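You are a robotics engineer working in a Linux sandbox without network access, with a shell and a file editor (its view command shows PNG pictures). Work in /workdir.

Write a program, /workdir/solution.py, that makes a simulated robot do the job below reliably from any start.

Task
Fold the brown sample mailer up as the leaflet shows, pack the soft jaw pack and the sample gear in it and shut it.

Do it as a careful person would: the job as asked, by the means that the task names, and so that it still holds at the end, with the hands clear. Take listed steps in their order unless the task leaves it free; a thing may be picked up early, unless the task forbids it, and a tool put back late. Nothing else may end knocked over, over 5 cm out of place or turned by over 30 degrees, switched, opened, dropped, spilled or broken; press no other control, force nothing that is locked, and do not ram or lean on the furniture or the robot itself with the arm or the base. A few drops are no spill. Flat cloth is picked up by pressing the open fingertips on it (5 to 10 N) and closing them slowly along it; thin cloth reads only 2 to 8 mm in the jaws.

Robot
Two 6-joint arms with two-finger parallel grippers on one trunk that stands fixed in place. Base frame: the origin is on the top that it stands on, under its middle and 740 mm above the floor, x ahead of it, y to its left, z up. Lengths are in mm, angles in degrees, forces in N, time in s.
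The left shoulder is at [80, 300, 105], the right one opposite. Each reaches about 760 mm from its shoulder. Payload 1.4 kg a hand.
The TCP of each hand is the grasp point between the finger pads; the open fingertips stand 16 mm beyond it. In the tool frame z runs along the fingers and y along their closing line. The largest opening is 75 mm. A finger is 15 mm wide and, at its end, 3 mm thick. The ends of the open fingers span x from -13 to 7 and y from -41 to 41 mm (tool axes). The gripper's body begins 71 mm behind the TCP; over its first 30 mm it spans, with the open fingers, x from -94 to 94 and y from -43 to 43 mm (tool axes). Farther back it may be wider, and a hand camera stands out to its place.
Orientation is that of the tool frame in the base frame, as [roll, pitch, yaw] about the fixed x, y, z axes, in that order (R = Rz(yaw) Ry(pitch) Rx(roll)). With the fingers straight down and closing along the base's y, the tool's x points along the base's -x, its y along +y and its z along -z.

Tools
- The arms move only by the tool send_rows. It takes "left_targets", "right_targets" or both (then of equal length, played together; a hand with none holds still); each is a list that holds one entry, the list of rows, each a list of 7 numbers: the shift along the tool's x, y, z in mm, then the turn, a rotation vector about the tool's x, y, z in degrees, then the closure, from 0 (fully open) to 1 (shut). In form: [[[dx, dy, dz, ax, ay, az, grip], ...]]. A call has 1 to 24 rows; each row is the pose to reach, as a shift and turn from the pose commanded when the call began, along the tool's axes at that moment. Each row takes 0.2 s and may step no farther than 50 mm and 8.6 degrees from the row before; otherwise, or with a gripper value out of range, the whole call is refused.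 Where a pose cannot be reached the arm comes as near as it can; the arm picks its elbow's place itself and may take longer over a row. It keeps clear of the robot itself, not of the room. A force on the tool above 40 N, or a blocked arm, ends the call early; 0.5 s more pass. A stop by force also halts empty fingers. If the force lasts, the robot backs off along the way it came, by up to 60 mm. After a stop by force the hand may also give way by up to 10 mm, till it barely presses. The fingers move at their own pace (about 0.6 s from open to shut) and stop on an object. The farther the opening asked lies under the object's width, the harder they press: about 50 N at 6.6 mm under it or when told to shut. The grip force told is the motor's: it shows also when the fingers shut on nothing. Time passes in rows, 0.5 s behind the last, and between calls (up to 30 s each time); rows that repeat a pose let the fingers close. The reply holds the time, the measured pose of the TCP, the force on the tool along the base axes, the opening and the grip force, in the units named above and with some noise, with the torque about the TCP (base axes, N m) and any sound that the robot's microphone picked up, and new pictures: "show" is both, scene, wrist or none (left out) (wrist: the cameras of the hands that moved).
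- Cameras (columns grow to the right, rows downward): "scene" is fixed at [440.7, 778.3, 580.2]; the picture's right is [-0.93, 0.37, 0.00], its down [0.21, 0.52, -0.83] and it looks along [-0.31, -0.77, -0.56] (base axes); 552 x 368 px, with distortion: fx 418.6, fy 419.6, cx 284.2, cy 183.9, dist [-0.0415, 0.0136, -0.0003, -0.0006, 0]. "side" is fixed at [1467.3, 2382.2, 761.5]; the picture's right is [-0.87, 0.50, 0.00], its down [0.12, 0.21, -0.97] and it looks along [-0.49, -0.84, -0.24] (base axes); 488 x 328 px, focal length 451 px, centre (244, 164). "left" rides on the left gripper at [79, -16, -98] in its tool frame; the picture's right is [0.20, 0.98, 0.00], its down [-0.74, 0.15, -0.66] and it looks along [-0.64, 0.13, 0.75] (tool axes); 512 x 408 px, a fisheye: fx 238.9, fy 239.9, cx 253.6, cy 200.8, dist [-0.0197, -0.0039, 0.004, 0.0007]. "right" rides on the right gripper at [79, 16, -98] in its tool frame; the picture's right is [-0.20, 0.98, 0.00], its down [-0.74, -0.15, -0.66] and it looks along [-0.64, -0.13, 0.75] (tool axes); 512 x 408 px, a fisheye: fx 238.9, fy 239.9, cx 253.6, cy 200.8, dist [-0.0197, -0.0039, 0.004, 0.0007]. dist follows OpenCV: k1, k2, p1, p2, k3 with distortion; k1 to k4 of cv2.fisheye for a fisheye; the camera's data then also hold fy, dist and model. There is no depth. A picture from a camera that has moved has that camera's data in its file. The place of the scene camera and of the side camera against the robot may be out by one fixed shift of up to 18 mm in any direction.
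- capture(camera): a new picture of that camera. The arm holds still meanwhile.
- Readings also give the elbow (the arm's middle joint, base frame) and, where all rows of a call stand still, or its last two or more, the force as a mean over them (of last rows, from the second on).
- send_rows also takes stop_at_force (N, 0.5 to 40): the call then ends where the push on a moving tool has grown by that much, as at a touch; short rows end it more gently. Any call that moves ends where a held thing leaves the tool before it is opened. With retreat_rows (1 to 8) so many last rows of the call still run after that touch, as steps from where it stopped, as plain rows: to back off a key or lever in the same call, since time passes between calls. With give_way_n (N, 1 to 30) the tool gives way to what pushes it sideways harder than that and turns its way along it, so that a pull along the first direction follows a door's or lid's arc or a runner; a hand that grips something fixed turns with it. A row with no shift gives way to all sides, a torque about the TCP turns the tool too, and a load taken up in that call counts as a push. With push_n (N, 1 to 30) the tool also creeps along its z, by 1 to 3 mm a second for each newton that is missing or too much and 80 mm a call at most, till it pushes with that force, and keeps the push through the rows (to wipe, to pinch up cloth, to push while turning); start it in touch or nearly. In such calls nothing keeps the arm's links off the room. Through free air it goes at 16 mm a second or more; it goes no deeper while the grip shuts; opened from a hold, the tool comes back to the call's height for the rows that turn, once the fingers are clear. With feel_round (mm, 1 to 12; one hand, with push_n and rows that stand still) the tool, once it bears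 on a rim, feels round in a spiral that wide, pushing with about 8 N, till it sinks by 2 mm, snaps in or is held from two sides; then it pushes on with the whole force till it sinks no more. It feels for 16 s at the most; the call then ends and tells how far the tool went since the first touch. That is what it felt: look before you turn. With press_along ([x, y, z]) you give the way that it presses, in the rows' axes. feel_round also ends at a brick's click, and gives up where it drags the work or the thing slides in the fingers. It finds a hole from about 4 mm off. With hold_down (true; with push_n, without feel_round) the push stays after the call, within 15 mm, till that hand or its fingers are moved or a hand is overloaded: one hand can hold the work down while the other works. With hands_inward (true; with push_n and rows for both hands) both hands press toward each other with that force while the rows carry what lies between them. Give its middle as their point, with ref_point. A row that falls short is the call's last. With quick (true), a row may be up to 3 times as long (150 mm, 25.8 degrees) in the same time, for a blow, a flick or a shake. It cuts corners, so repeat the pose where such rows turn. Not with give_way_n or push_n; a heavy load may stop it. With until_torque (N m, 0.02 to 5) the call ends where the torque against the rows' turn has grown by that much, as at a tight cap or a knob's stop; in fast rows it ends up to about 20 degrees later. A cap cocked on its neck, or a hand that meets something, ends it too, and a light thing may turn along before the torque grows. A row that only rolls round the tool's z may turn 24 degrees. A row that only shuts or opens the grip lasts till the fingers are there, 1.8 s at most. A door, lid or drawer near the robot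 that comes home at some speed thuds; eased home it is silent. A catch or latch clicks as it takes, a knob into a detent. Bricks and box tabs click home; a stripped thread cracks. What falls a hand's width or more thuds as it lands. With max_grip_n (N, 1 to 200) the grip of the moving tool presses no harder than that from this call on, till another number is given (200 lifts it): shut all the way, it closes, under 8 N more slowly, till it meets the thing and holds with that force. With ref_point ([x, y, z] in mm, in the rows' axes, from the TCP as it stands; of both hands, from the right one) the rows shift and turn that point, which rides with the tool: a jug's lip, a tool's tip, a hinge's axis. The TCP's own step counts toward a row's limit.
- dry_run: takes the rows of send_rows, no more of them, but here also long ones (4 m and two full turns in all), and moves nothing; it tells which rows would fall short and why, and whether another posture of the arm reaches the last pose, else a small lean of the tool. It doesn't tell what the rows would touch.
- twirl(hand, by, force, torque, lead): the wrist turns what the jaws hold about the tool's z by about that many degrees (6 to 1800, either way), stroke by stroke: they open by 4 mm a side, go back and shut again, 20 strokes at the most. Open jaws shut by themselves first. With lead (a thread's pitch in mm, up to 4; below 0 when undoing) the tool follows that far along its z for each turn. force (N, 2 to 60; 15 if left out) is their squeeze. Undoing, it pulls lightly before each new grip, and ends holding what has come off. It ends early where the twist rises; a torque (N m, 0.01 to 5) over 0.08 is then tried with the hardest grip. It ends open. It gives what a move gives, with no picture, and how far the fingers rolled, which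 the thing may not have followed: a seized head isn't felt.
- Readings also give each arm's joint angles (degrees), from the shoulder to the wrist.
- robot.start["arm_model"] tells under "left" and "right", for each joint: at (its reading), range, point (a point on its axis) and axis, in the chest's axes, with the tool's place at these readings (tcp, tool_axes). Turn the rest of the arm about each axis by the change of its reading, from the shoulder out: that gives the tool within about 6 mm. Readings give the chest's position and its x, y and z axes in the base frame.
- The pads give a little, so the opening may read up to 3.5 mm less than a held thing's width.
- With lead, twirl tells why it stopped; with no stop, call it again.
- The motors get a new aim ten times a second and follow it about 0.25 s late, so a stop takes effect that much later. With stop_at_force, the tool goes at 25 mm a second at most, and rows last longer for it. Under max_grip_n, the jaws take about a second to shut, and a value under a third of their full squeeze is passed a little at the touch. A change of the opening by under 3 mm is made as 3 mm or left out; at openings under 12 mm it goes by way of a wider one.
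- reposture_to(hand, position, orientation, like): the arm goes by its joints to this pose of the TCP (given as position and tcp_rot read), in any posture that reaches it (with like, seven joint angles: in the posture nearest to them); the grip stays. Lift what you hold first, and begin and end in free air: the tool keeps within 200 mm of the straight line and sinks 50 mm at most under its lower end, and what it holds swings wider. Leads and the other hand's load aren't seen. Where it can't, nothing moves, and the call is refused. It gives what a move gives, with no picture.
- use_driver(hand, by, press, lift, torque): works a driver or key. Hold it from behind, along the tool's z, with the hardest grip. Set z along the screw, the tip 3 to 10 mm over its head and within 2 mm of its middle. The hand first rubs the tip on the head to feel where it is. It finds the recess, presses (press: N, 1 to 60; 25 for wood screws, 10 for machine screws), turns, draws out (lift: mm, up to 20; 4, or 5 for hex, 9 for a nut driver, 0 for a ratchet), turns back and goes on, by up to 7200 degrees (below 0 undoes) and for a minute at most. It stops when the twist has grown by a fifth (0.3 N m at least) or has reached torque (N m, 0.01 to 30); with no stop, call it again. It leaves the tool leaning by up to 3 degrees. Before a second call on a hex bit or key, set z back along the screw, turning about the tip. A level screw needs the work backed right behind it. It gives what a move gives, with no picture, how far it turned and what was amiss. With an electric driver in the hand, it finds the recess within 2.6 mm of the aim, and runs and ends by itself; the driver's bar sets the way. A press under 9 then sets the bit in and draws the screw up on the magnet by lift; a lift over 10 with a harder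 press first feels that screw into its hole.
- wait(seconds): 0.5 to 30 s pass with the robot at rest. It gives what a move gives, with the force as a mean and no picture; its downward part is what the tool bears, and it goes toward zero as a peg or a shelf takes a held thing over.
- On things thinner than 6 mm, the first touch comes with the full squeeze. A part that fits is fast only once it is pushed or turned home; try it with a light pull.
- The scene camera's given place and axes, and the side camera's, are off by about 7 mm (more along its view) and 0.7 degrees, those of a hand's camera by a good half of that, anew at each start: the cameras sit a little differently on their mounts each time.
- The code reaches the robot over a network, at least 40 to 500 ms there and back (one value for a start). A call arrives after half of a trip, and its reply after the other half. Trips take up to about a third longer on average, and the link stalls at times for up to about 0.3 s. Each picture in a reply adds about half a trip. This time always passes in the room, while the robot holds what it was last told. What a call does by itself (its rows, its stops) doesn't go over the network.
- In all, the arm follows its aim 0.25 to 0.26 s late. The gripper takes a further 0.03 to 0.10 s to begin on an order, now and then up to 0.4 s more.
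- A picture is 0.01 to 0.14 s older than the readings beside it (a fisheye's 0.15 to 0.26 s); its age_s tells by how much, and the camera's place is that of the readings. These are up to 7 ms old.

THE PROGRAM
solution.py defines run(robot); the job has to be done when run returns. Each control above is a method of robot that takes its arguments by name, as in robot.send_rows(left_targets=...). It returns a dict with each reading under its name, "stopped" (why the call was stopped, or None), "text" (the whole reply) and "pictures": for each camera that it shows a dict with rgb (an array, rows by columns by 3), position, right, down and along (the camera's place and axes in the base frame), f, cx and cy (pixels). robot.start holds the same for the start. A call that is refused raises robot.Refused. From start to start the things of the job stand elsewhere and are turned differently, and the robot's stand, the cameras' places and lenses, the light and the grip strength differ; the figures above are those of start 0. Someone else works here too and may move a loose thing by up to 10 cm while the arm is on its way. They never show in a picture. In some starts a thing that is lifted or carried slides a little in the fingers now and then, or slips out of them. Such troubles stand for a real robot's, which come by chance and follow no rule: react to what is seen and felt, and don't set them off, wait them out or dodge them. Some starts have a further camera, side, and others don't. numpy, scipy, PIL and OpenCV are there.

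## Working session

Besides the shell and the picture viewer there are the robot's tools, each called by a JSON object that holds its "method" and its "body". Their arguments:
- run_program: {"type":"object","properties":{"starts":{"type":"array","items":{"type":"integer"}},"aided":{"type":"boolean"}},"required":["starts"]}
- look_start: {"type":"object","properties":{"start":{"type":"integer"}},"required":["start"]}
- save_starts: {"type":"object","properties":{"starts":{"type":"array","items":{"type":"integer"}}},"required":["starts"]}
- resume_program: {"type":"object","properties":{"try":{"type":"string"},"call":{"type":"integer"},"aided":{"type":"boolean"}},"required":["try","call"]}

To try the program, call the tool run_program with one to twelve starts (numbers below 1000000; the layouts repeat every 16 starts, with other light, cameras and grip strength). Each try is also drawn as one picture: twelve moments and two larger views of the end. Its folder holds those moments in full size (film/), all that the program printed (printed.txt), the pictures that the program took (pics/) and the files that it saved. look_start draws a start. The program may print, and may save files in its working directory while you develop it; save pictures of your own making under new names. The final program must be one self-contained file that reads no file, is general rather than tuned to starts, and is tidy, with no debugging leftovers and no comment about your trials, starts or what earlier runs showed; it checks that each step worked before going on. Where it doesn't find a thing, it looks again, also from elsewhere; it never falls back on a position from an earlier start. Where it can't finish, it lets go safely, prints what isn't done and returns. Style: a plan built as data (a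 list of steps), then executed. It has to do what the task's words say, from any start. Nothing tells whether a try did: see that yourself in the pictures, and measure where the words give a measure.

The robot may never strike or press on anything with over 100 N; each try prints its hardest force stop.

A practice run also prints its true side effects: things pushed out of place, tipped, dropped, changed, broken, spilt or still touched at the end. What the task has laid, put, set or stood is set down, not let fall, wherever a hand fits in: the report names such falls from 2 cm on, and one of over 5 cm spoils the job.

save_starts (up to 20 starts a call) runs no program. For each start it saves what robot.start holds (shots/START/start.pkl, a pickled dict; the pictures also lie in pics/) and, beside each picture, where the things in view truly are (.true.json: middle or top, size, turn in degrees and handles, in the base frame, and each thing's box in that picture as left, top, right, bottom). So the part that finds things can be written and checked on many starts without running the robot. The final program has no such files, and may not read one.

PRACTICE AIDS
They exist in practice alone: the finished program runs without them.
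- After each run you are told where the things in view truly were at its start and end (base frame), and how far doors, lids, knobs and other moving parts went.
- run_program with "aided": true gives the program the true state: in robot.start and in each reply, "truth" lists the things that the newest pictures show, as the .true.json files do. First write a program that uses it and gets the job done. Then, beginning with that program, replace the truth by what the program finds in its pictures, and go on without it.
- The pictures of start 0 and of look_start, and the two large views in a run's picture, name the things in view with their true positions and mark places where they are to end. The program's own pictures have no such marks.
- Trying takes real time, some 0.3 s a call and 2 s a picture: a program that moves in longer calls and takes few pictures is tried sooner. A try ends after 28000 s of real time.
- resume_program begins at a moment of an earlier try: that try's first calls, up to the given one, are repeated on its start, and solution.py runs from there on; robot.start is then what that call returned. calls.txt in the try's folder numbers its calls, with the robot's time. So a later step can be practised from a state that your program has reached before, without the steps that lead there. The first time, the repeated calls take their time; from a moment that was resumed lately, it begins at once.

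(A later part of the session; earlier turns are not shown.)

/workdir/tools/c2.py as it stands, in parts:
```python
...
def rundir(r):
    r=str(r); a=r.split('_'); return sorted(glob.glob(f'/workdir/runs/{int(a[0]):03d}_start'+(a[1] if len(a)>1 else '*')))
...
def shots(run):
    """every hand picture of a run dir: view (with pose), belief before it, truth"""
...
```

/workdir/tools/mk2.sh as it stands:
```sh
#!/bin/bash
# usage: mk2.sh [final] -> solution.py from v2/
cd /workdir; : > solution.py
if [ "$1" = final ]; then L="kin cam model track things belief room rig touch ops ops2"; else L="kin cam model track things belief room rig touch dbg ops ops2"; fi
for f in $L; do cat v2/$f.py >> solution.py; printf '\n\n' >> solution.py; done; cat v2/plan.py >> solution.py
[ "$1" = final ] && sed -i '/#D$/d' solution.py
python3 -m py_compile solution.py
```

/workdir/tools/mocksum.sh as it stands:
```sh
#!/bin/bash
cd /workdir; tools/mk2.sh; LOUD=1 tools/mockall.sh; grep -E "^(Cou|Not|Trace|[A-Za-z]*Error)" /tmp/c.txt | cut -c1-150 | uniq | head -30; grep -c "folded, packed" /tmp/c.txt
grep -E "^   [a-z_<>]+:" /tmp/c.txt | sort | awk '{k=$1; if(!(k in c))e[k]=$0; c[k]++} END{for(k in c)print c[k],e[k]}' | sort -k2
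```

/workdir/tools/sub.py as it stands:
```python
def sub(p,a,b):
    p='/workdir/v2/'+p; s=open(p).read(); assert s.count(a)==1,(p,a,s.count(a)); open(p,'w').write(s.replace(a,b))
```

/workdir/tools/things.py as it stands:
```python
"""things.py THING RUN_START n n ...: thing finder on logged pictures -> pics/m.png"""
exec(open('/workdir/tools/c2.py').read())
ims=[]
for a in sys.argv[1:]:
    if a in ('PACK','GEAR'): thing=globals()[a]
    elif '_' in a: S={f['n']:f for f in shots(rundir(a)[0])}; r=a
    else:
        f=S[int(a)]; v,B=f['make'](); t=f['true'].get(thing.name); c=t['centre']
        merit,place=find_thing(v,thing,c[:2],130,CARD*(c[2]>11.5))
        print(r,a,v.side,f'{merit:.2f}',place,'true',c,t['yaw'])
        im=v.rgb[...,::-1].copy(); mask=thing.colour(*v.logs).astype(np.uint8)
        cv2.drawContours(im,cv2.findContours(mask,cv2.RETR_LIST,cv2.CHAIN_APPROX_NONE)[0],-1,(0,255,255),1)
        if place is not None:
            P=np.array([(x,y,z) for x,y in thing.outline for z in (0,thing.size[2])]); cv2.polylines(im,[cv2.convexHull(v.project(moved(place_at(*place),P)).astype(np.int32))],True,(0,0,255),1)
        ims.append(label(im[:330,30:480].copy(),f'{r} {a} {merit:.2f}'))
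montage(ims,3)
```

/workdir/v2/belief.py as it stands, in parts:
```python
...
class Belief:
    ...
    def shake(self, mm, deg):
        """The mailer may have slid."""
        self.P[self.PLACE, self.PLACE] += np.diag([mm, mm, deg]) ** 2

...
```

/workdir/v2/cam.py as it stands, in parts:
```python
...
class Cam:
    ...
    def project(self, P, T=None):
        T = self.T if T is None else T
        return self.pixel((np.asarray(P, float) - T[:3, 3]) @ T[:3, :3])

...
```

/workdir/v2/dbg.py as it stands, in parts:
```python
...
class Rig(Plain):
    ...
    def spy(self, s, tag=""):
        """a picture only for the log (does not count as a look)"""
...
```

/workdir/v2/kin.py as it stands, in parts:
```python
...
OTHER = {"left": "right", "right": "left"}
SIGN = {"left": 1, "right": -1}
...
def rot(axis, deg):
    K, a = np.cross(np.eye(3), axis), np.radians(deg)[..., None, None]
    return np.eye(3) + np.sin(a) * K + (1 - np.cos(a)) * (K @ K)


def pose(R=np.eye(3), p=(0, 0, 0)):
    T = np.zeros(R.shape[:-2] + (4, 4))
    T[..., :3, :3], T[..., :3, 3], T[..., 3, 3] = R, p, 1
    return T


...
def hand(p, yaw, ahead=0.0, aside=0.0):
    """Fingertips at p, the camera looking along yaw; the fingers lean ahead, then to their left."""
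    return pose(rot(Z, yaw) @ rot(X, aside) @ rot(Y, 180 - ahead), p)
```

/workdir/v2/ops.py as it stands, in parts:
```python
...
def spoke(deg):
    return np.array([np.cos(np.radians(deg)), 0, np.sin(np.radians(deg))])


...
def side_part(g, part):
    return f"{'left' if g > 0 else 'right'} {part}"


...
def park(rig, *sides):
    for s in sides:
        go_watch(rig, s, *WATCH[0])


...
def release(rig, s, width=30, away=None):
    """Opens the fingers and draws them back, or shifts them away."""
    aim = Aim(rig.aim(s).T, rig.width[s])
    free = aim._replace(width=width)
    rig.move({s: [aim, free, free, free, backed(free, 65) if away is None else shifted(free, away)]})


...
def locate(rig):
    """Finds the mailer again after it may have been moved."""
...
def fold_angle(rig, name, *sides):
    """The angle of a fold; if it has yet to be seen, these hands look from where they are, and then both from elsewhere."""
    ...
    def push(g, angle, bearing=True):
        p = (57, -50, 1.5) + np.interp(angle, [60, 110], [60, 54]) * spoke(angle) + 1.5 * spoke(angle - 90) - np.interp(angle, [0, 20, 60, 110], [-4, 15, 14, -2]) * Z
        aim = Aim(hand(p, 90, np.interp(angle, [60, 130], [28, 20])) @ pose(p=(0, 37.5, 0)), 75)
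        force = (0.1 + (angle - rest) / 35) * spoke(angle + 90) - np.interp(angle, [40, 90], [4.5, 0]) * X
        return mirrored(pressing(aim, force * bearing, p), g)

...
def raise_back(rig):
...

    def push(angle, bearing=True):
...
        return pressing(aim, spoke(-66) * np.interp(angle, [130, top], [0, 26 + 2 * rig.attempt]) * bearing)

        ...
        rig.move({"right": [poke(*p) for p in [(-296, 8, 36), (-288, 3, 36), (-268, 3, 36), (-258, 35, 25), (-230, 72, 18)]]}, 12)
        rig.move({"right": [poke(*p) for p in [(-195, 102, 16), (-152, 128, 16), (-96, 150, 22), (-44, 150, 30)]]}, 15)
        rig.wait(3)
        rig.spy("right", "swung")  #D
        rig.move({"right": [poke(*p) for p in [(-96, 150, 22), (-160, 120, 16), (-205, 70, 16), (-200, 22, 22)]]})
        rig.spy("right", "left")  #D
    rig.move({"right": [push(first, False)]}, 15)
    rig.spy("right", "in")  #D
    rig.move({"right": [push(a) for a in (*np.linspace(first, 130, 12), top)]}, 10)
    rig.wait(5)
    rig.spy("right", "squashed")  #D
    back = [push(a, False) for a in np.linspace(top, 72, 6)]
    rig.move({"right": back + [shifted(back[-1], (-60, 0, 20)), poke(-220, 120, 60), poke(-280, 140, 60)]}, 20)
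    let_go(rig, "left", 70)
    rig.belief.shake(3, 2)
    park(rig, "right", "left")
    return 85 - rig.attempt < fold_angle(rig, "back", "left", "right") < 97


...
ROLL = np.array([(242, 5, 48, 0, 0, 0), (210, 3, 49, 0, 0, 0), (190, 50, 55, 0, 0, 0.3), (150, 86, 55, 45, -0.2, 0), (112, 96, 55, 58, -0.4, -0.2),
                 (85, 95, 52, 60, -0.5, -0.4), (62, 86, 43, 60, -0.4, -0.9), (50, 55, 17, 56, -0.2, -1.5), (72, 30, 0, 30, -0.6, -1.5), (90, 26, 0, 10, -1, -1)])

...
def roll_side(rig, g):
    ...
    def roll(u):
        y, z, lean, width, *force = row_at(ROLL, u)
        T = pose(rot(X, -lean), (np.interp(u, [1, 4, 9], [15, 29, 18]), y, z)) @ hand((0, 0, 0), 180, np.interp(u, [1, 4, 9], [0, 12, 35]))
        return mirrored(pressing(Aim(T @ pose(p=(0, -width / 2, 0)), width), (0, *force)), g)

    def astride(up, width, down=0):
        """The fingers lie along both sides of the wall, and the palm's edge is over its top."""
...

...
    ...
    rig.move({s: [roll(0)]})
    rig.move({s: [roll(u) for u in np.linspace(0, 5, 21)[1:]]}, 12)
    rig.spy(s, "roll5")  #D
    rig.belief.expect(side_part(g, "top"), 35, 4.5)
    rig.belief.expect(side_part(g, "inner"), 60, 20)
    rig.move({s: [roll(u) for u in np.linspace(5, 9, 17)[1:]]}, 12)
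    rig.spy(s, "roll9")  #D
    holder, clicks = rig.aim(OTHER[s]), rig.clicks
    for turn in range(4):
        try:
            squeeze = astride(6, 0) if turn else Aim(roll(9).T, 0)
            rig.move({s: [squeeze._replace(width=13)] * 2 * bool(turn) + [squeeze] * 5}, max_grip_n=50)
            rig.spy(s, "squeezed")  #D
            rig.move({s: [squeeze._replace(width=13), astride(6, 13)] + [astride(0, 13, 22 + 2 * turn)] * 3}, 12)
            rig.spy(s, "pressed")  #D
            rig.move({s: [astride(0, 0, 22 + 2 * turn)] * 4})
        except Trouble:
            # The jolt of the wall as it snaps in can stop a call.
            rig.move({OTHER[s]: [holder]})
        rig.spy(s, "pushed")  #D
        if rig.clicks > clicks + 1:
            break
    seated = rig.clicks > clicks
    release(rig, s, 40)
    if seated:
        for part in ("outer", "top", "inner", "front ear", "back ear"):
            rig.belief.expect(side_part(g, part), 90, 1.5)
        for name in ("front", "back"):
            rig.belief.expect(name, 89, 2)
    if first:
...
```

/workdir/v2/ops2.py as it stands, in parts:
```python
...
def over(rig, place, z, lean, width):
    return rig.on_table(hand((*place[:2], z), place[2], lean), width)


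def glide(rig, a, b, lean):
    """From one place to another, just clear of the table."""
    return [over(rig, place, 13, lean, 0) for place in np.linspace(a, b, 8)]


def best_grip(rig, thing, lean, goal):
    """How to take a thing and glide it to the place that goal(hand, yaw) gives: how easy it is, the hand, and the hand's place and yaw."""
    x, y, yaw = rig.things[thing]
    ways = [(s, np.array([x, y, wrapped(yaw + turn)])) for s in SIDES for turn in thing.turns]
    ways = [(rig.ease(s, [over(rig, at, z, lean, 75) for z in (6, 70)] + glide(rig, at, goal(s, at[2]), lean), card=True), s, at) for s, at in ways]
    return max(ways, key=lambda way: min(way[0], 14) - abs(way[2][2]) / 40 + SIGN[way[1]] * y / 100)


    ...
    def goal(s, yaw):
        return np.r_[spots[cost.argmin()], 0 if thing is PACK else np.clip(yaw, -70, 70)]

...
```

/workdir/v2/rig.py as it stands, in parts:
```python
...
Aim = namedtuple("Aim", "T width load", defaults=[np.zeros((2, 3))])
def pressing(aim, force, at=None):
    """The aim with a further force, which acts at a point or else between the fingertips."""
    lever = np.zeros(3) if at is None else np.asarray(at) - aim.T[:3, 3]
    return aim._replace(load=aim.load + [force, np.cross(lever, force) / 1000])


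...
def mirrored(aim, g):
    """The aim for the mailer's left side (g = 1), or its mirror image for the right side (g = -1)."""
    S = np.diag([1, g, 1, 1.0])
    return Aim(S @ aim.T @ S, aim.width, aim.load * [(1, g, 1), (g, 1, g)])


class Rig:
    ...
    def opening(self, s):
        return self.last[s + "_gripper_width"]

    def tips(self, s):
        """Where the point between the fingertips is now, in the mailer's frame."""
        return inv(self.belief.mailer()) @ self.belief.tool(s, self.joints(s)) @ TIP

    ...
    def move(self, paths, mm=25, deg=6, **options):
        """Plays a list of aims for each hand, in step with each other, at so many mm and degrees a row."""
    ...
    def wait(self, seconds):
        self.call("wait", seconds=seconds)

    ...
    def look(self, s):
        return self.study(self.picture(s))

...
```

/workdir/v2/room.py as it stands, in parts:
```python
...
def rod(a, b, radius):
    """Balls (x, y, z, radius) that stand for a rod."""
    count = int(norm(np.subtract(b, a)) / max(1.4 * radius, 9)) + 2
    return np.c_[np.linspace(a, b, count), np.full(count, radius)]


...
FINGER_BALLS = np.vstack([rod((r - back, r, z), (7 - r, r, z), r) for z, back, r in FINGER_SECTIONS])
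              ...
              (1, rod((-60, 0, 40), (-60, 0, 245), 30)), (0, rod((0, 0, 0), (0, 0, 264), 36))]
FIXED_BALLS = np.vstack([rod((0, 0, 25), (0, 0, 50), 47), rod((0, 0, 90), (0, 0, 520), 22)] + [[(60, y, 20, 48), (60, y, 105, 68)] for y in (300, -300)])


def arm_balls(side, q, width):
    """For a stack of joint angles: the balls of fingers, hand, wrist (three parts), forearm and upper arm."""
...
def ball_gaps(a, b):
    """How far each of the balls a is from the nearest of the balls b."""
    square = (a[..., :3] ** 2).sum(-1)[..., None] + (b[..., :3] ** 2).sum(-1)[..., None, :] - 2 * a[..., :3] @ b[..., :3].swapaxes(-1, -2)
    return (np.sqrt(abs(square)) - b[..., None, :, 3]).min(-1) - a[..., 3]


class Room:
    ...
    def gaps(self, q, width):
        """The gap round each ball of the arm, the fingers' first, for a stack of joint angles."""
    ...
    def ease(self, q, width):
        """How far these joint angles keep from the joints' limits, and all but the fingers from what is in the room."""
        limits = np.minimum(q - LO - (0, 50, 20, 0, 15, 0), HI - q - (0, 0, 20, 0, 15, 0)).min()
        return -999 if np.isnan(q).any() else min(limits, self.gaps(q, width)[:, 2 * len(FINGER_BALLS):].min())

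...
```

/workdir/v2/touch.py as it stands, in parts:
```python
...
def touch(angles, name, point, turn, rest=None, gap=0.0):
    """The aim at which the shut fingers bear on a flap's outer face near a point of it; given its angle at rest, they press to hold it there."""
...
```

View /workdir/pics/m.png

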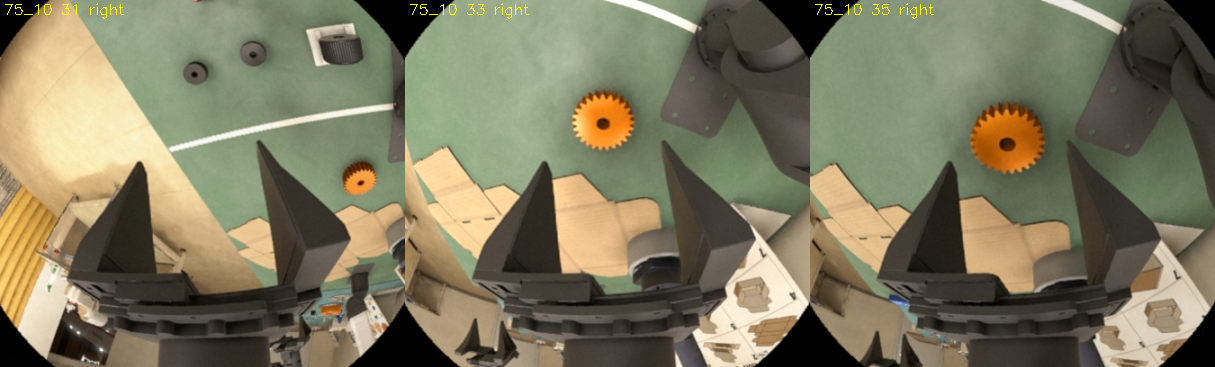

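```bash
cd /workdir && cat v2/cam.py | sed -n 1,56p | grep -n "def " ; python3 - <<'E'
exec(open('tools/c2.py').read())
S={f['n']:f for f in shots(rundir('75_10')[0])}
pix={33:[((660-405)/0.9+30,120/0.9),((714-405)/0.9+30,139/0.9)],35:[((1074-810)/0.9+30,134/0.9),((1135-810)/0.9+30,157/0.9)]}
for n in pix:
    v,B=S[n]['make'](after=True)
    for uv in pix[n]:
        for z in (0,10,20):
            from scipy.optimize import least_squares
            r=least_squares(lambda p:(v.project([(p[0],p[1],z)],v.T)[0]-uv),(80,-200)); print(n,z,r.x,end=' | ')
        print()
E
cat v2/things.py
```

```text
7:    def __init__(self, pic):
20:    def pixel(self, P):
36:    def project(self, P, T=None):
40:    def ray(self, uv):
53:    def on_level(self, uv, z, T=None):
33 0 [  90.8 -200.7] | 33 10 [  94.8 -204.3] | 33 20 [  98.7 -207.9] | 
33 0 [  24.2 -201.7] | 33 10 [  31.7 -205.3] | 33 20 [  39.3 -208.8] | 
35 0 [  93.5 -204. ] | 35 10 [  98.3 -208.2] | 35 20 [ 103.  -212.4] | 
35 0 [  24.5 -203.1] | 35 10 [  34.  -207.4] | 35 20 [  43.4 -211.7] | 
# ---------------------------------------------------------------- Finding the things to pack

# size: length, width (across the grip) and height. turns: the yaws of the hand, against the thing's own, that can grip it.
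Thing = namedtuple("Thing", "name size outline turns colour")
PACK = Thing("soft jaw pack", (85, 45, 20), ((42.5, 22.5), (-42.5, 22.5), (-42.5, -22.5), (42.5, -22.5)), (0, 180),
             lambda r, g, b: (b - g > 0.15) & (b - r > 0.3))
GEAR = Thing("sample gear", (52, 52, 18), tuple((25 * np.cos(a), 25 * np.sin(a)) for a in np.arange(16) * np.pi / 8), range(0, 360, 20),
             lambda r, g, b: (g - b > 0.45) & (r - g > 0.05) | (abs(r - g - 0.05) < 0.07) & (g > 5.42))


def find_thing(view, thing, about, reach, floor=0.0):
    """Where the thing's shape covers its colour best, within reach of a point: how well (0 to 1), and its place."""
    mask = cv2.morphologyEx(thing.colour(*view.logs).astype(np.uint8), cv2.MORPH_CLOSE, np.ones((7, 7), np.uint8))
    corners = np.array([(x, y, floor + z) for x, y in thing.outline for z in (0, thing.size[2])])
    clear = (view.blind == 0) | (mask > 0)

    def shape(place, scale=1.0):
        image = np.zeros_like(mask)
        uv = view.project(moved(place_at(*place), corners * (scale, scale, 1)))
        cv2.fillConvexPoly(image, cv2.convexHull(np.clip(8 * uv, -8000, 12000).astype(np.int32)), 1, shift=3)
        return image > 0

    def merit(place):
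        inside = shape(place)
        both, size = np.count_nonzero(inside & blob), np.count_nonzero(inside)
        return both / (max(np.count_nonzero(inside & clear), 0.8 * size, 150) + np.count_nonzero(blob) - both)

    grid = np.stack(np.meshgrid(*[np.arange(c - reach, c + reach, 3.0) for c in about[:2]]), -1)
    plan = remapped(mask.astype(np.float32), view.project(np.dstack([grid, np.full(grid.shape[:2], floor + 0.7 * thing.size[2])])))
    peaks = cv2.GaussianBlur(plan, (0, 0), 4) - cv2.GaussianBlur(plan, (0, 0), 12)
    found = [(0, None)]
    while peaks.max() > 0.25 and len(found) < 5:
        centre = grid.reshape(-1, 2)[peaks.argmax()]
        peaks[norm(grid - centre, axis=2) < 45] = 0
        blob = (mask > 0) & np.any([shape((*centre, yaw), 1.6) for yaw in range(0, 180, 30)], 0)
        place = max((np.r_[centre, yaw] for yaw in range(0, 180, 20)), key=merit)
        for step in (8, 8, 4, 4, 2, 2, 1, 1):
            for axis in np.eye(3):
                place = max((place + k * step * axis for k in (0, 1, -1)), key=merit)
        around = shape(place, 1.6) & ~shape(place) & clear
        on_table = around.any() and np.mean((view.brown + mask)[around] == 0) > 0.45
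        found.append((merit(place) * (floor > 0 or on_table and not shape(place)[[0, -1]].any()), place))
    return max(found, key=lambda pair: pair[0])


def litter(view, spots, radius, besides):
    """The share of the table round each spot that isn't bare; what lies at the points besides doesn't count."""
    disc = np.array([(x, y) for x in range(-radius, radius + 1, 4) for y in range(-radius, radius + 1, 4) if np.hypot(x, y) <= radius])
    xy = spots[:, None] + disc
    tones = remapped(view.tones, view.project(np.dstack([xy, 0 * xy[..., 0]])))
    odd = (abs(tones - np.median(tones, (0, 1))) > (0.45, 0.25, 0.25)).any(2)
    return (odd & (norm(xy[:, :, None] - besides, axis=3).min(2) > 20)).mean(1)
```

```bash
cd /workdir && python3 - <<'E'
exec(open('tools/sub.py').read())
sub('room.py','''FIXED_BALLS = np.vstack([rod((0, 0, 25), (0, 0, 50), 47), rod((0, 0, 90), (0, 0, 520), 22)] + [[(60, y, 20, 48), (60, y, 105, 68)] for y in (300, -300)])''',
'''FIXED_BALLS = np.vstack([rod((0, 0, 25), (0, 0, 50), 47), rod((0, 0, 90), (0, 0, 520), 22)] + [[(60, y, 20, 48), (60, y, 105, 68)] for y in (300, -300)]
                        + [rod((x, 214 * g, 0), (x, 386 * g, 0), 17) for x in (40, 81) for g in (1, -1)])''')
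sub('room.py','''        """How far these joint angles keep from the joints' limits, and all but the fingers from what is in the room."""''','''        """How far these joint angles keep from the joints' limits, the fingers from the robot, and the rest of the arm from all in the room."""
        if np.isnan(q).any():
            return -999''')
sub('room.py','''        return -999 if np.isnan(q).any() else min(limits, self.gaps(q, width)[:, 2 * len(FINGER_BALLS):].min())''','''        fingers = ball_gaps(arm_balls(self.side, q, width)[0], self.balls).min() - 14
        return min(limits, fingers, self.gaps(q, width)[:, 2 * len(FINGER_BALLS):].min())''')
sub('ops2.py','''    ways = [(rig.ease(s, [over(rig, at, z, lean, 75) for z in (6, 70)] + glide(rig, at, goal(s, at[2]), lean), card=True), s, at) for s, at in ways]
    return max(ways, key=lambda way: min(way[0], 14) - abs(way[2][2]) / 40 + SIGN[way[1]] * y / 100)''','''    ways = [(rig.ease(s, [over(rig, p, z, lean, 75) for p in (at, goal(s, at[2])) for z in (6, 70)] + glide(rig, at, goal(s, at[2]), lean), card=True), s, at)
            for s, at in ways]
    whim = np.random.default_rng(rig.attempt)
    return max(ways, key=lambda way: min(way[0], 14) - abs(way[2][2]) / 40 + SIGN[way[1]] * y / 100 + whim.uniform(0, 2 * rig.attempt))''')
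# squash
sub('ops.py','''    def push(angle, bearing=True):
        lean = 90 - np.interp(angle, [32, 47, 70, 90, 138], [22, 18, 26, 38, 52])
        aim = touch({"back": angle}, "back", (-106, y), (-90, 0, lean), 0 if bearing else None)
        return pressing(aim, spoke(-66) * np.interp(angle, [130, top], [0, 26 + 2 * rig.attempt]) * bearing)''','''    def push(angle, bearing=True, force=0):
        lean = 90 - np.interp(angle, [32, 47, 70, 90, 138], [22, 18, 26, 38, 52])
        return pressing(touch({"back": angle}, "back", (-109, y), (-90, 0, lean), 0 if bearing else None), force * spoke(-66))''')
sub('ops.py','''    rig.move({"right": [push(a) for a in (*np.linspace(first, 130, 12), top)]}, 10)
    rig.wait(5)
    rig.spy("right", "squashed")  #D
''','''    rig.move({"right": [push(a) for a in np.linspace(first, 130, 12)]}, 10)
    for force in (27, 30, 33):
        rig.move({"right": [push(top, force=force)]}, 10)
        rig.wait(5)
        rig.spy("right", "squashed")  #D
        x, _, z = rig.tips("right")[:3, 3]
        if z < 0.46 * (x + 57):
            break
''')
# roll
sub('ops.py','''(72, 30, 0, 30, -0.6, -1.5), (90, 26, 0, 10, -1, -1)])''','''(71, 30, 0, 32, -0.6, -1.5), (90, 21, 0, 10, -1, -1)])''')
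sub('ops.py','''        T = pose(rot(X, -lean), (np.interp(u, [1, 4, 9], [15, 29, 18]), y, z)) @ hand((0, 0, 0), 180, np.interp(u, [1, 4, 9], [0, 12, 35]))''','''        x, ahead = (np.interp(u, [1, 4, 6, 8], values) for values in ([15, 29, 24, -34], [0, 12, 21, 48]))
        T = pose(rot(X, -lean), (x, y, z)) @ hand((0, 0, 0), 180, ahead)''')
sub('ops.py','''    def astride(up, width, down=0):
        """The fingers lie along both sides of the wall, and the palm's edge is over its top."""
        return mirrored(pressing(Aim(hand((-30, 95, 12 + up), 180, 48), width), -down * Z, (42, 93, 65)), g)
''','''    def astride(z, down=0):
        """The shut fingers lie along both sides of the wall, and the palm's edge is over its top."""
        return mirrored(pressing(Aim(hand((-34, 95, z), 180, 48), 0), -down * Z, (40, 93, 65)), g)
''')
a=open('v2/ops.py').read(); i=a.index('    for turn in range(4):\n        try:\n            squeeze'); j=a.index('        except Trouble:\n            # The jolt')
a=a[:i]+'''    for turn in range(6):
        try:
            rig.move({s: [astride(20)] * 5}, max_grip_n=50)
            rig.spy(s, "squeezed")  #D
            together = rig.opening(s) < 11
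            rig.move({s: [astride(20)] * 3}, max_grip_n=5)
            if together:
                rig.move({s: [astride(12, min(22 + 2 * turn, 27))] * 4}, 12)
                rig.spy(s, "pressed")  #D
                if rig.clicks < clicks + 2:
                    rig.move({s: [rig.aim(s)] * 4}, max_grip_n=50)
                rig.move({s: [astride(12, 2), astride(20)]}, max_grip_n=5)
'''+a[j:]
a=a.replace('''        rig.spy(s, "pushed")  #D
        if rig.clicks > clicks + 1:
            break''','''            together = False
        if together and rig.clicks > clicks + 1:
            break''')
open('v2/ops.py','w').write(a)
E
sed -n '/^def roll_side/,$p' v2/ops.py; tools/mocksum.sh
```

```text
def roll_side(rig, g):
    """Lifts the outer wall, rolls the inner wall over the ears, and squeezes and presses the two until the tabs click."""
    s, first = worker(g), rig.belief.angles()[side_part(-g, "outer")] < 80

    def roll(u):
        y, z, lean, width, *force = row_at(ROLL, u)
        x, ahead = (np.interp(u, [1, 4, 6, 8], values) for values in ([15, 29, 24, -34], [0, 12, 21, 48]))
        T = pose(rot(X, -lean), (x, y, z)) @ hand((0, 0, 0), 180, ahead)
        return mirrored(pressing(Aim(T @ pose(p=(0, -width / 2, 0)), width), (0, *force)), g)

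    def astride(z, down=0):
        """The shut fingers lie along both sides of the wall, and the palm's edge is over its top."""
        return mirrored(pressing(Aim(hand((-34, 95, z), 180, 48), 0), -down * Z, (40, 93, 65)), g)

    if all(fold_angle(rig, side_part(g, part)) < 7 for part in ("outer", "inner")) and not lift_side(rig, g):
        return False
    park(rig, s)
    if first:
        hold_ears(rig, g)
    else:
        hold_front(rig, g, 55, 88)
    approach(rig, s, raised(roll(0), 50), max_grip_n=15)
    rig.note(f"walls {rig.belief.angles()['front']:.1f} {rig.belief.angles()['back']:.1f}")  #D
    rig.belief.expect(side_part(g, "outer"), 50, 20)
    rig.move({s: [roll(0)]})
    rig.move({s: [roll(u) for u in np.linspace(0, 5, 21)[1:]]}, 12)
    rig.spy(s, "roll5")  #D
    rig.belief.expect(side_part(g, "top"), 35, 4.5)
    rig.belief.expect(side_part(g, "inner"), 60, 20)
    rig.move({s: [roll(u) for u in np.linspace(5, 9, 17)[1:]]}, 12)
    rig.spy(s, "roll9")  #D
    holder, clicks = rig.aim(OTHER[s]), rig.clicks
    for turn in range(6):
        try:
            rig.move({s: [astride(20)] * 5}, max_grip_n=50)
            rig.spy(s, "squeezed")  #D
            together = rig.opening(s) < 11
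            rig.move({s: [astride(20)] * 3}, max_grip_n=5)
            if together:
                rig.move({s: [astride(12, min(22 + 2 * turn, 27))] * 4}, 12)
                rig.spy(s, "pressed")  #D
                if rig.clicks < clicks + 2:
                    rig.move({s: [rig.aim(s)] * 4}, max_grip_n=50)
                rig.move({s: [astride(12, 2), astride(20)]}, max_grip_n=5)
        except Trouble:
            # The jolt of the wall as it snaps in can stop a call.
            rig.move({OTHER[s]: [holder]})
            together = False
        if together and rig.clicks > clicks + 1:
            break
    seated = rig.clicks > clicks
    release(rig, s, 40)
    if seated:
        for part in ("outer", "top", "inner", "front ear", "back ear"):
            rig.belief.expect(side_part(g, part), 90, 1.5)
        for name in ("front", "back"):
            rig.belief.expect(name, 89, 2)
    if first:
        for wall in ("front", "back"):
            rig.belief.expect(side_part(-g, wall + " ear"), 87, 4)
        if not seated:
            rig.belief.expect("front", 70, 8)
    release(rig, OTHER[s])
    rig.belief.shake(4, 2)
    park(rig, s)
    return rig.look(s) and seated
16
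16    bring>carry:1205 {'lq6': 7}
16    bring>carry:1209 {'lq6': 6}
15    carry_out>roll_side:1470 {'rbody': (1, 3)}
15    carry_out>roll_side:1471 {'rbody': (-1, 3)}
18    go_watch>travel:830 {'lq4': 4}
1    take>travel:830 {'rq4': 6}
```

```bash
cd /workdir && python3 - <<'E'
exec(open('tools/sub.py').read())
sub('ops.py','''    holder, clicks = rig.aim(OTHER[s]), rig.clicks
''','''    holder, clicks, z = rig.aim(OTHER[s]), rig.clicks, 20
''')
sub('ops.py','''            rig.move({s: [astride(20)] * 5}, max_grip_n=50)''','''            rig.move({s: [astride(z)] * 5}, max_grip_n=50)''')
sub('ops.py','''            rig.move({s: [astride(20)] * 3}, max_grip_n=5)
            if together:
                rig.move({s: [astride(12, min(22 + 2 * turn, 27))] * 4}, 12)
''','''            rig.move({s: [astride(z)] * 3}, max_grip_n=5)
            if together:
                z = 11
                rig.move({s: [astride(z, min(22 + 2 * turn, 27))] * 4}, 12)
''')
sub('ops.py','''                rig.move({s: [astride(12, 2), astride(20)]}, max_grip_n=5)''','''                rig.move({s: [astride(z, 2)]}, max_grip_n=5)''')
sub('ops.py','''    seated = rig.clicks > clicks
    release(rig, s, 40)
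    if seated:''','''    seated = rig.clicks > clicks
    if seated:''')
sub('ops.py','''    release(rig, OTHER[s])
    rig.belief.shake(4, 2)
    park(rig, s)
    return rig.look(s) and seated''','''    release(rig, s, 40)
    release(rig, OTHER[s])
    rig.belief.shake(4, 2)
    park(rig, s)
    if not rig.look(s):
        locate(rig)
    return fold_angle(rig, side_part(g, "outer")) > 80''')
sub('ops.py','''    if all(fold_angle(rig, side_part(g, part)) < 7 for part''','''    if fold_angle(rig, side_part(g, "outer")) > 80:
        return True
    if all(fold_angle(rig, side_part(g, part)) < 7 for part''')
E
tools/mk2.sh; python3 tools/mock2.py 10 | tail -3
```

```text
   carry_out>roll_side:1473 {'rbody': (-1, 3)}
   route park>go_watch:1082 right 0.7s n=53 gap 15/15/62
mock 10 done 337 calls 655 s; real 10
```

{"method": "run_program", "body": {"starts": [10,12], "aided": true}}

```text
start 10: the program ran to its end; ended at 891 s after 387 calls; force stops 0; side effects: none; picture: runs/076_start10/film.png
truly, at the start (base frame, mm): brown sample mailer middle [252.0, 108.0, 2.0], turned 121.0 degrees; soft jaw pack middle [298.0, 379.0, 10.0], turned -147.0 degrees; brown sample mailer inside top [248.0, 106.0, 3.0], turned 121.0 degrees; sample gear middle [145.0, -188.0, 9.0], turned -24.0 degrees; thumb nut middle [315.0, -388.0, 7.0], turned 90.0 degrees; brown sample mailer right front ear middle [263.0, 255.0, 2.0], turned to -0.0 degrees (shut 90.0, open 0.0); brown sample mailer front wall middle [326.0, 153.0, 2.0], turned to 0.0 degrees (shut 90.0, open 0.0); thumb nut middle [250.0, -388.0, 7.0], turned 90.0 degrees; saddle clamp middle [255.0, -468.0, 8.0], turned 97.0 degrees; brown sample mailer right outer wall middle [185.0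, 219.0, 2.0], turned to -0.0 degrees (shut 90.0, open 0.0); brown sample mailer right wall top middle [168.0, 248.0, 2.0], turned to 0.0 degrees (shut 90.0, open 0.0); ribbed hand grip middle [165.0, -379.0, 24.0], turned 90.0 degrees; brown sample mailer left inner wall middle [353.0, -60.0, 2.0], turned to 0.0 degrees (shut 90.0, open 0.0); brown sample mailer right inner wall middle [151.0, 276.0, 2.0], turned to 0.0 degrees (shut 90.0, open 0.0); brown sample mailer left front ear middle [387.0, 50.0, 2.0], turned to -0.0 degrees (shut 90.0, open 0.0); knob holder middle [165.0, -378.0, 4.0], turned 90.0 degrees
truly, at the end (base frame, mm): brown sample mailer middle [289.0, -3.0, 2.0], turned -88.0 degrees; soft jaw pack middle [288.0, 29.0, 13.0], turned -178.0 degrees; brown sample mailer inside top [293.0, -3.0, 3.0], turned -88.0 degrees; sample gear middle [295.0, -35.0, 12.0], turned 34.0 degrees; thumb nut middle [315.0, -388.0, 7.0], turned 90.0 degrees; thumb nut middle [250.0, -388.0, 7.0], turned 90.0 degrees; ribbed hand grip middle [165.0, -379.0, 24.0], turned 90.0 degrees; knob holder middle [165.0, -378.0, 4.0], turned 90.0 degrees; saddle clamp middle [255.0, -468.0, 8.0], turned 97.0 degrees; brown sample mailer right wall top middle [292.0, -98.0, 63.0], turned to 85.2 degrees (shut 90.0, open 0.0); brown sample mailer right outer wall middle [292.0, -101.0, 32.0], turned to 89.6 degrees (shut 90.0, open 0.0); brown sample mailer left wall top middle [286.0, 92.0, 63.0], turned to 88.8 degrees (shut 90.0, open 0.0); brown sample mailer right front ear middle [260.0, -99.0, 31.0], turned to 89.5 degrees (shut 90.0, open 0.0); brown sample mailer right inner wall middle [292.0, -94.0, 33.0], turned to 94.1 degrees (shut 90.0, open 0.0); brown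 sample mailer right back ear middle [323.0, -97.0, 30.0], turned to 89.5 degrees (shut 90.0, open 0.0); brown sample mailer right lid wing middle [292.0, -88.0, 38.0], turned to 93.4 degrees (shut 90.0, open 0.0)
truly, parts that move: brown sample mailer right front ear turns from 90 (shut) to 0 (open) degrees: -0 at the start, -0 to 154.4 on the way, 89.5 at the end; brown sample mailer front wall turns from 90 (shut) to 0 (open) degrees: 0 at the start, 0 to 131.6 on the way, 89.2 at the end; brown sample mailer right outer wall turns from 90 (shut) to 0 (open) degrees: -0 at the start, -0.2 to 90.4 on the way, 89.6 at the end; brown sample mailer right wall top turns from 90 (shut) to 0 (open) degrees: 0 at the start, -0.7 to 98.2 on the way, 85.2 at the end; brown sample mailer left inner wall turns from 90 (shut) to 0 (open) degrees: 0 at the start, 0 to 110.7 on the way, 90.5 at the end; brown sample mailer right inner wall turns from 90 (shut) to 0 (open) degrees: 0 at the start, 0 to 108.3 on the way, 94.1 at the end; brown sample mailer left front ear turns from 90 (shut) to 0 (open) degrees: -0 at the start, -0 to 151.6 on the way, 89.5 at the end; brown sample mailer right back ear turns from 90 (shut) to 0 (open) degrees: 0 at the start, -68.4 to 157.7 on the way, 89.5 at the end
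0@26 
1@28 
2@49 gear 0.96 [-3.  1.] gear 0.93 [-1.  0.] aside [ 280. -340.   39.]
3@61 front=17 left [117.5  35. ] -1 at-1.7 at-6.4 w60.5 z0.3 w56.6 g14.1
4@75 front=76 
   68 butt l(74,53,5) e(-3,3,0) w75.0 front=20 
   70 50 l(57,53,31) e(-2,3,-1) w75.0 front=48
5@94 tuck=13 carry left [-1, -35, 8] 19/19 right [-283.    0.] 1 at-3.8 w55.4 z-1.1 w50.6 g13.2
6@117 back=88 lid=-53[-24] lbe=-68[-33] rbe=-67[-34] rw=-5[0] 
   103 swung r(-46,-54,149) e(-2,1,-1) w0.0 front=73 back=89 lid=8 tuck=15 
   105 left r(-199,-52,19) e(1,3,-3) w0.0 back=44 lid=1 
   107 in r(-102,-54,26) e(1,1,1) w0.0  
   111 squashed r(-11,-54,16) e(-0,1,-8) w0.0 back=158 lid=-53 tuck=13 lbe=-68 rbe=-67 rw=-5
7@145 front=76 back=82 lid=-24 lbe=-28[-33] ri=11 rbe=-33 rw=-1 carry left [-1, 35, 8] 13/21 carry right [-1, -35, 8] 5/5 left [  36.  -225.7] -1 at-3.0 at-12.2 w54.1 z0.8 w54.1 g11.6
8@157 li=13 right [ 36.  225.7] 1 at-1.4 at-9.7 w55.7 z-0.5 w55.4 g9.2
  failed 177 front=67 lfe=87[82] lbe=92
9@190 lfe=92
10@210 back=68 rfe=88 rbe=90
11@247 
   223 righted r(-20,96,20) e(1,-0,-5) w2.5 front=87 back=91 
   229 clamped r(1,96,14) e(3,-1,-0) w2.3 back=89 lfe=89 lbe=89 walls 88.2 88.3 
   234 roll5 l(28,-105,71) e(2,-1,-0) w61.2 ro=90 rt=6 ri=21 
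   236 roll9 l(-34,-86,23) e(-0,9,2) w23.5 rt=95 ri=66 
   238 squeezed l(-36,-91,25) e(-2,4,5) w8.5 rt=69 ri=111 240!heard: click, click 
   241 pressed l(-34,-96,10) e(-0,-1,-1) w9.4 rt=89 ri=91
12@271 lt=85[90] li=95[90] walls 88.6 88.9 
   258 roll5 r(28,104,70) e(2,0,-1) w61.0 lo=90 lt=8 li=23 
   260 roll9 r(-33,86,23) e(1,-9,2) w27.6 lt=98 li=62 
   262 squeezed r(-35,94,23) e(-1,-1,3) w8.5 lt=72 li=108 264!heard: click, click 
   265 pressed r(-30,97,7) e(4,2,-4) w9.2 lt=85 li=95
13@290 li=94 pack 0.99 [ 0. -3.] pack 0.93 [0. 0.] z51 w44.9 inside 0.88
14@316 gear 0.85 [-1.  0.] gear 0.87 [-1.  1.] z52 w52.4 inside 0.90
15@332 lid=-20 tuck=9 lw=94 
   328 wing held r(-61,59,131) e(3,0,-1) w17.9 back=91 lid=-12 tuck=3 lw=161
16@348 lid=-20 tuck=9 rw=94 
   344 wing held l(-61,-59,132) e(3,-1,-1) w17.7 lid=-12 tuck=2 rw=160
17@365 lid=-22 tuck=61 lt=85 holder [ -9.4 -96.   62.4] 
   360 bent r(-90,9,165) e(2,-3,3) w2.3 front=90 back=89 lid=-29 tuck=106 rfe=90
18@387 lid=91 tuck=88 holder [-10.4 -94.5  62.1] 
   376 shut5 r(30,6,107) e(4,1,-2) w35.9 lid=54 tuck=107 
   378 shut7 r(35,6,83) e(2,2,-3) w39.1 lid=69 tuck=109
The mailer is folded, packed and shut.
real 1194s cpu 38s

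start 12: the program ran to its end; ended at 149 s after 92 calls; force stops 0; side effects: none; picture: runs/076_start12/film.png
truly, at the start (base frame, mm): brown sample mailer middle [242.0, 49.0, 2.0], turned 63.0 degrees; soft jaw pack middle [238.0, 337.0, 10.0], turned 59.0 degrees; brown sample mailer inside top [239.0, 51.0, 3.0], turned 63.0 degrees; sample gear middle [55.0, -159.0, 9.0], turned -108.0 degrees; brown sample mailer right inner wall middle [330.0, 225.0, 2.0], turned to 0.0 degrees (shut 90.0, open 0.0); brown sample mailer right wall top middle [315.0, 195.0, 2.0], turned to 0.0 degrees (shut 90.0, open 0.0); brown sample mailer right outer wall middle [300.0, 165.0, 2.0], turned to -0.0 degrees (shut 90.0, open 0.0); brown sample mailer right front ear middle [372.0, 118.0, 2.0], turned to -0.0 degrees (shut 90.0, open 0.0); thumb nut middle [265.0, -438.0, 7.0], turned 90.0 degrees; brown sample mailer right back ear middle [219.0, 195.0, 2.0], turned to 0.0 degrees (shut 90.0, open 0.0); thumb nut middle [200.0, -438.0, 7.0], turned 90.0 degrees; brown sample mailer left front ear middle [265.0, -96.0, 2.0], turned to -0.0 degrees (shut 90.0, open 0.0); brown sample mailer right lid wing middle [136.0, 224.0, 2.0], turned to 0.0 degrees (shut 90.0, open 0.0); saddle clamp middle [205.0, -518.0, 8.0], turned 97.0 degrees; brown sample mailer front wall middle [320.0, 10.0, 2.0], turned to 0.0 degrees (shut 90.0, open 0.0); brown sample mailer left inner wall middle [155.0, -126.0, 2.0], turned to 0.0 degrees (shut 90.0, open 0.0)
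truly, at the end (base frame, mm): brown sample mailer middle [242.0, 49.0, 2.0], turned 63.0 degrees; soft jaw pack middle [317.0, 369.0, 10.0], turned -1.0 degrees; brown sample mailer inside top [239.0, 51.0, 3.0], turned 63.0 degrees; sample gear middle [110.0, -197.0, 9.0], turned -107.0 degrees; brown sample mailer left inner wall middle [155.0, -126.0, 2.0], turned to 0.0 degrees (shut 90.0, open 0.0); brown sample mailer left wall top middle [170.0, -97.0, 2.0], turned to 0.0 degrees (shut 90.0, open 0.0); brown sample mailer right inner wall middle [330.0, 225.0, 2.0], turned to 0.0 degrees (shut 90.0, open 0.0); brown sample mailer left outer wall middle [185.0, -66.0, 2.0], turned to -0.0 degrees (shut 90.0, open 0.0); brown sample mailer right wall top middle [315.0, 195.0, 2.0], turned to 0.0 degrees (shut 90.0, open 0.0); brown sample mailer left back ear middle [112.0, -20.0, 2.0], turned to 0.0 degrees (shut 90.0, open 0.0); brown sample mailer right back ear middle [219.0, 195.0, 2.0], turned to 0.0 degrees (shut 90.0, open 0.0); brown sample mailer right outer wall middle [300.0, 165.0, 2.0], turned to -0.0 degrees (shut 90.0, open 0.0); brown sample mailer left front ear middle [265.0, -96.0, 2.0], turned to -0.0 degrees (shut 90.0, open 0.0); brown sample mailer right lid wing middle [136.0, 224.0, 2.0], turned to 0.0 degrees (shut 90.0, open 0.0); brown sample mailer right front ear middle [372.0, 118.0, 2.0], turned to -0.0 degrees (shut 90.0, open 0.0); ribbed hand grip middle [115.0, -429.0, 24.0], turned 90.0 degrees
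truly, parts that move: brown sample mailer right inner wall turns from 90 (shut) to 0 (open) degrees: 0 at the start, 0 to 0 on the way, 0 at the end; brown sample mailer right wall top turns from 90 (shut) to 0 (open) degrees: 0 at the start, 0 to 0 on the way, 0 at the end; brown sample mailer right outer wall turns from 90 (shut) to 0 (open) degrees: -0 at the start, -0 to -0 on the way, -0 at the end; brown sample mailer right front ear turns from 90 (shut) to 0 (open) degrees: -0 at the start, -0 to -0 on the way, -0 at the end; brown sample mailer right back ear turns from 90 (shut) to 0 (open) degrees: 0 at the start, 0 to 0 on the way, 0 at the end; brown sample mailer left front ear turns from 90 (shut) to 0 (open) degrees: -0 at the start, -0 to -0 on the way, -0 at the end; brown sample mailer right lid wing turns from 90 (shut) to 0 (open) degrees: 0 at the start, 0 to 0 on the way, 0 at the end; brown sample mailer front wall turns from 90 (shut) to 0 (open) degrees: 0 at the start, 0 to 0 on the way, 0 at the end
0@26 
1@40 pack 0.98 [ 0. -3.] pack 0.93 [-1. -1.] aside [310. 370.   0.]
Could not make room on the side of the sample gear yet: a pose was out of reach.
  48 gear 0.88 [-2. -1.] 46!right hand out of reach, approached as far as the arm can: row 2 (row 
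Could not make room on the side of the sample gear yet: a pose was out of reach.
  60 gear 0.88 [-2. -1.] 58!right hand out of reach, approached as far as the arm can: row 2 (row 
Could not make room on the side of the sample gear yet: a pose was out of reach.
  72 gear 0.87 [-2. -2.] 70!right hand out of reach, approached as far as the arm can: row 2 (row 
Could not make room on the side of the sample gear yet: a pose was out of reach.
  89 gear 0.88 [-1. -1.] gear 0.86 [0. 0.] aside [ 320. -390.   58.] 87!right hand out of reach, approached as far as the arm can: row 6 (row 
Not done: make room on the side of the sample gear; lift the front wall; stand the front wall up; lift the tuck flap; stand the back wall up; lift the edge of the first side; lift the edge of the second side; fold in the ears of the second side; fold in the ears of the first side; roll in the first side; roll in the second side; pack the soft jaw pack; pack the sample gear; fold in the first wing; fold in the second wing; bend the tuck flap; shut the lid.
real 156s cpu 11s
```

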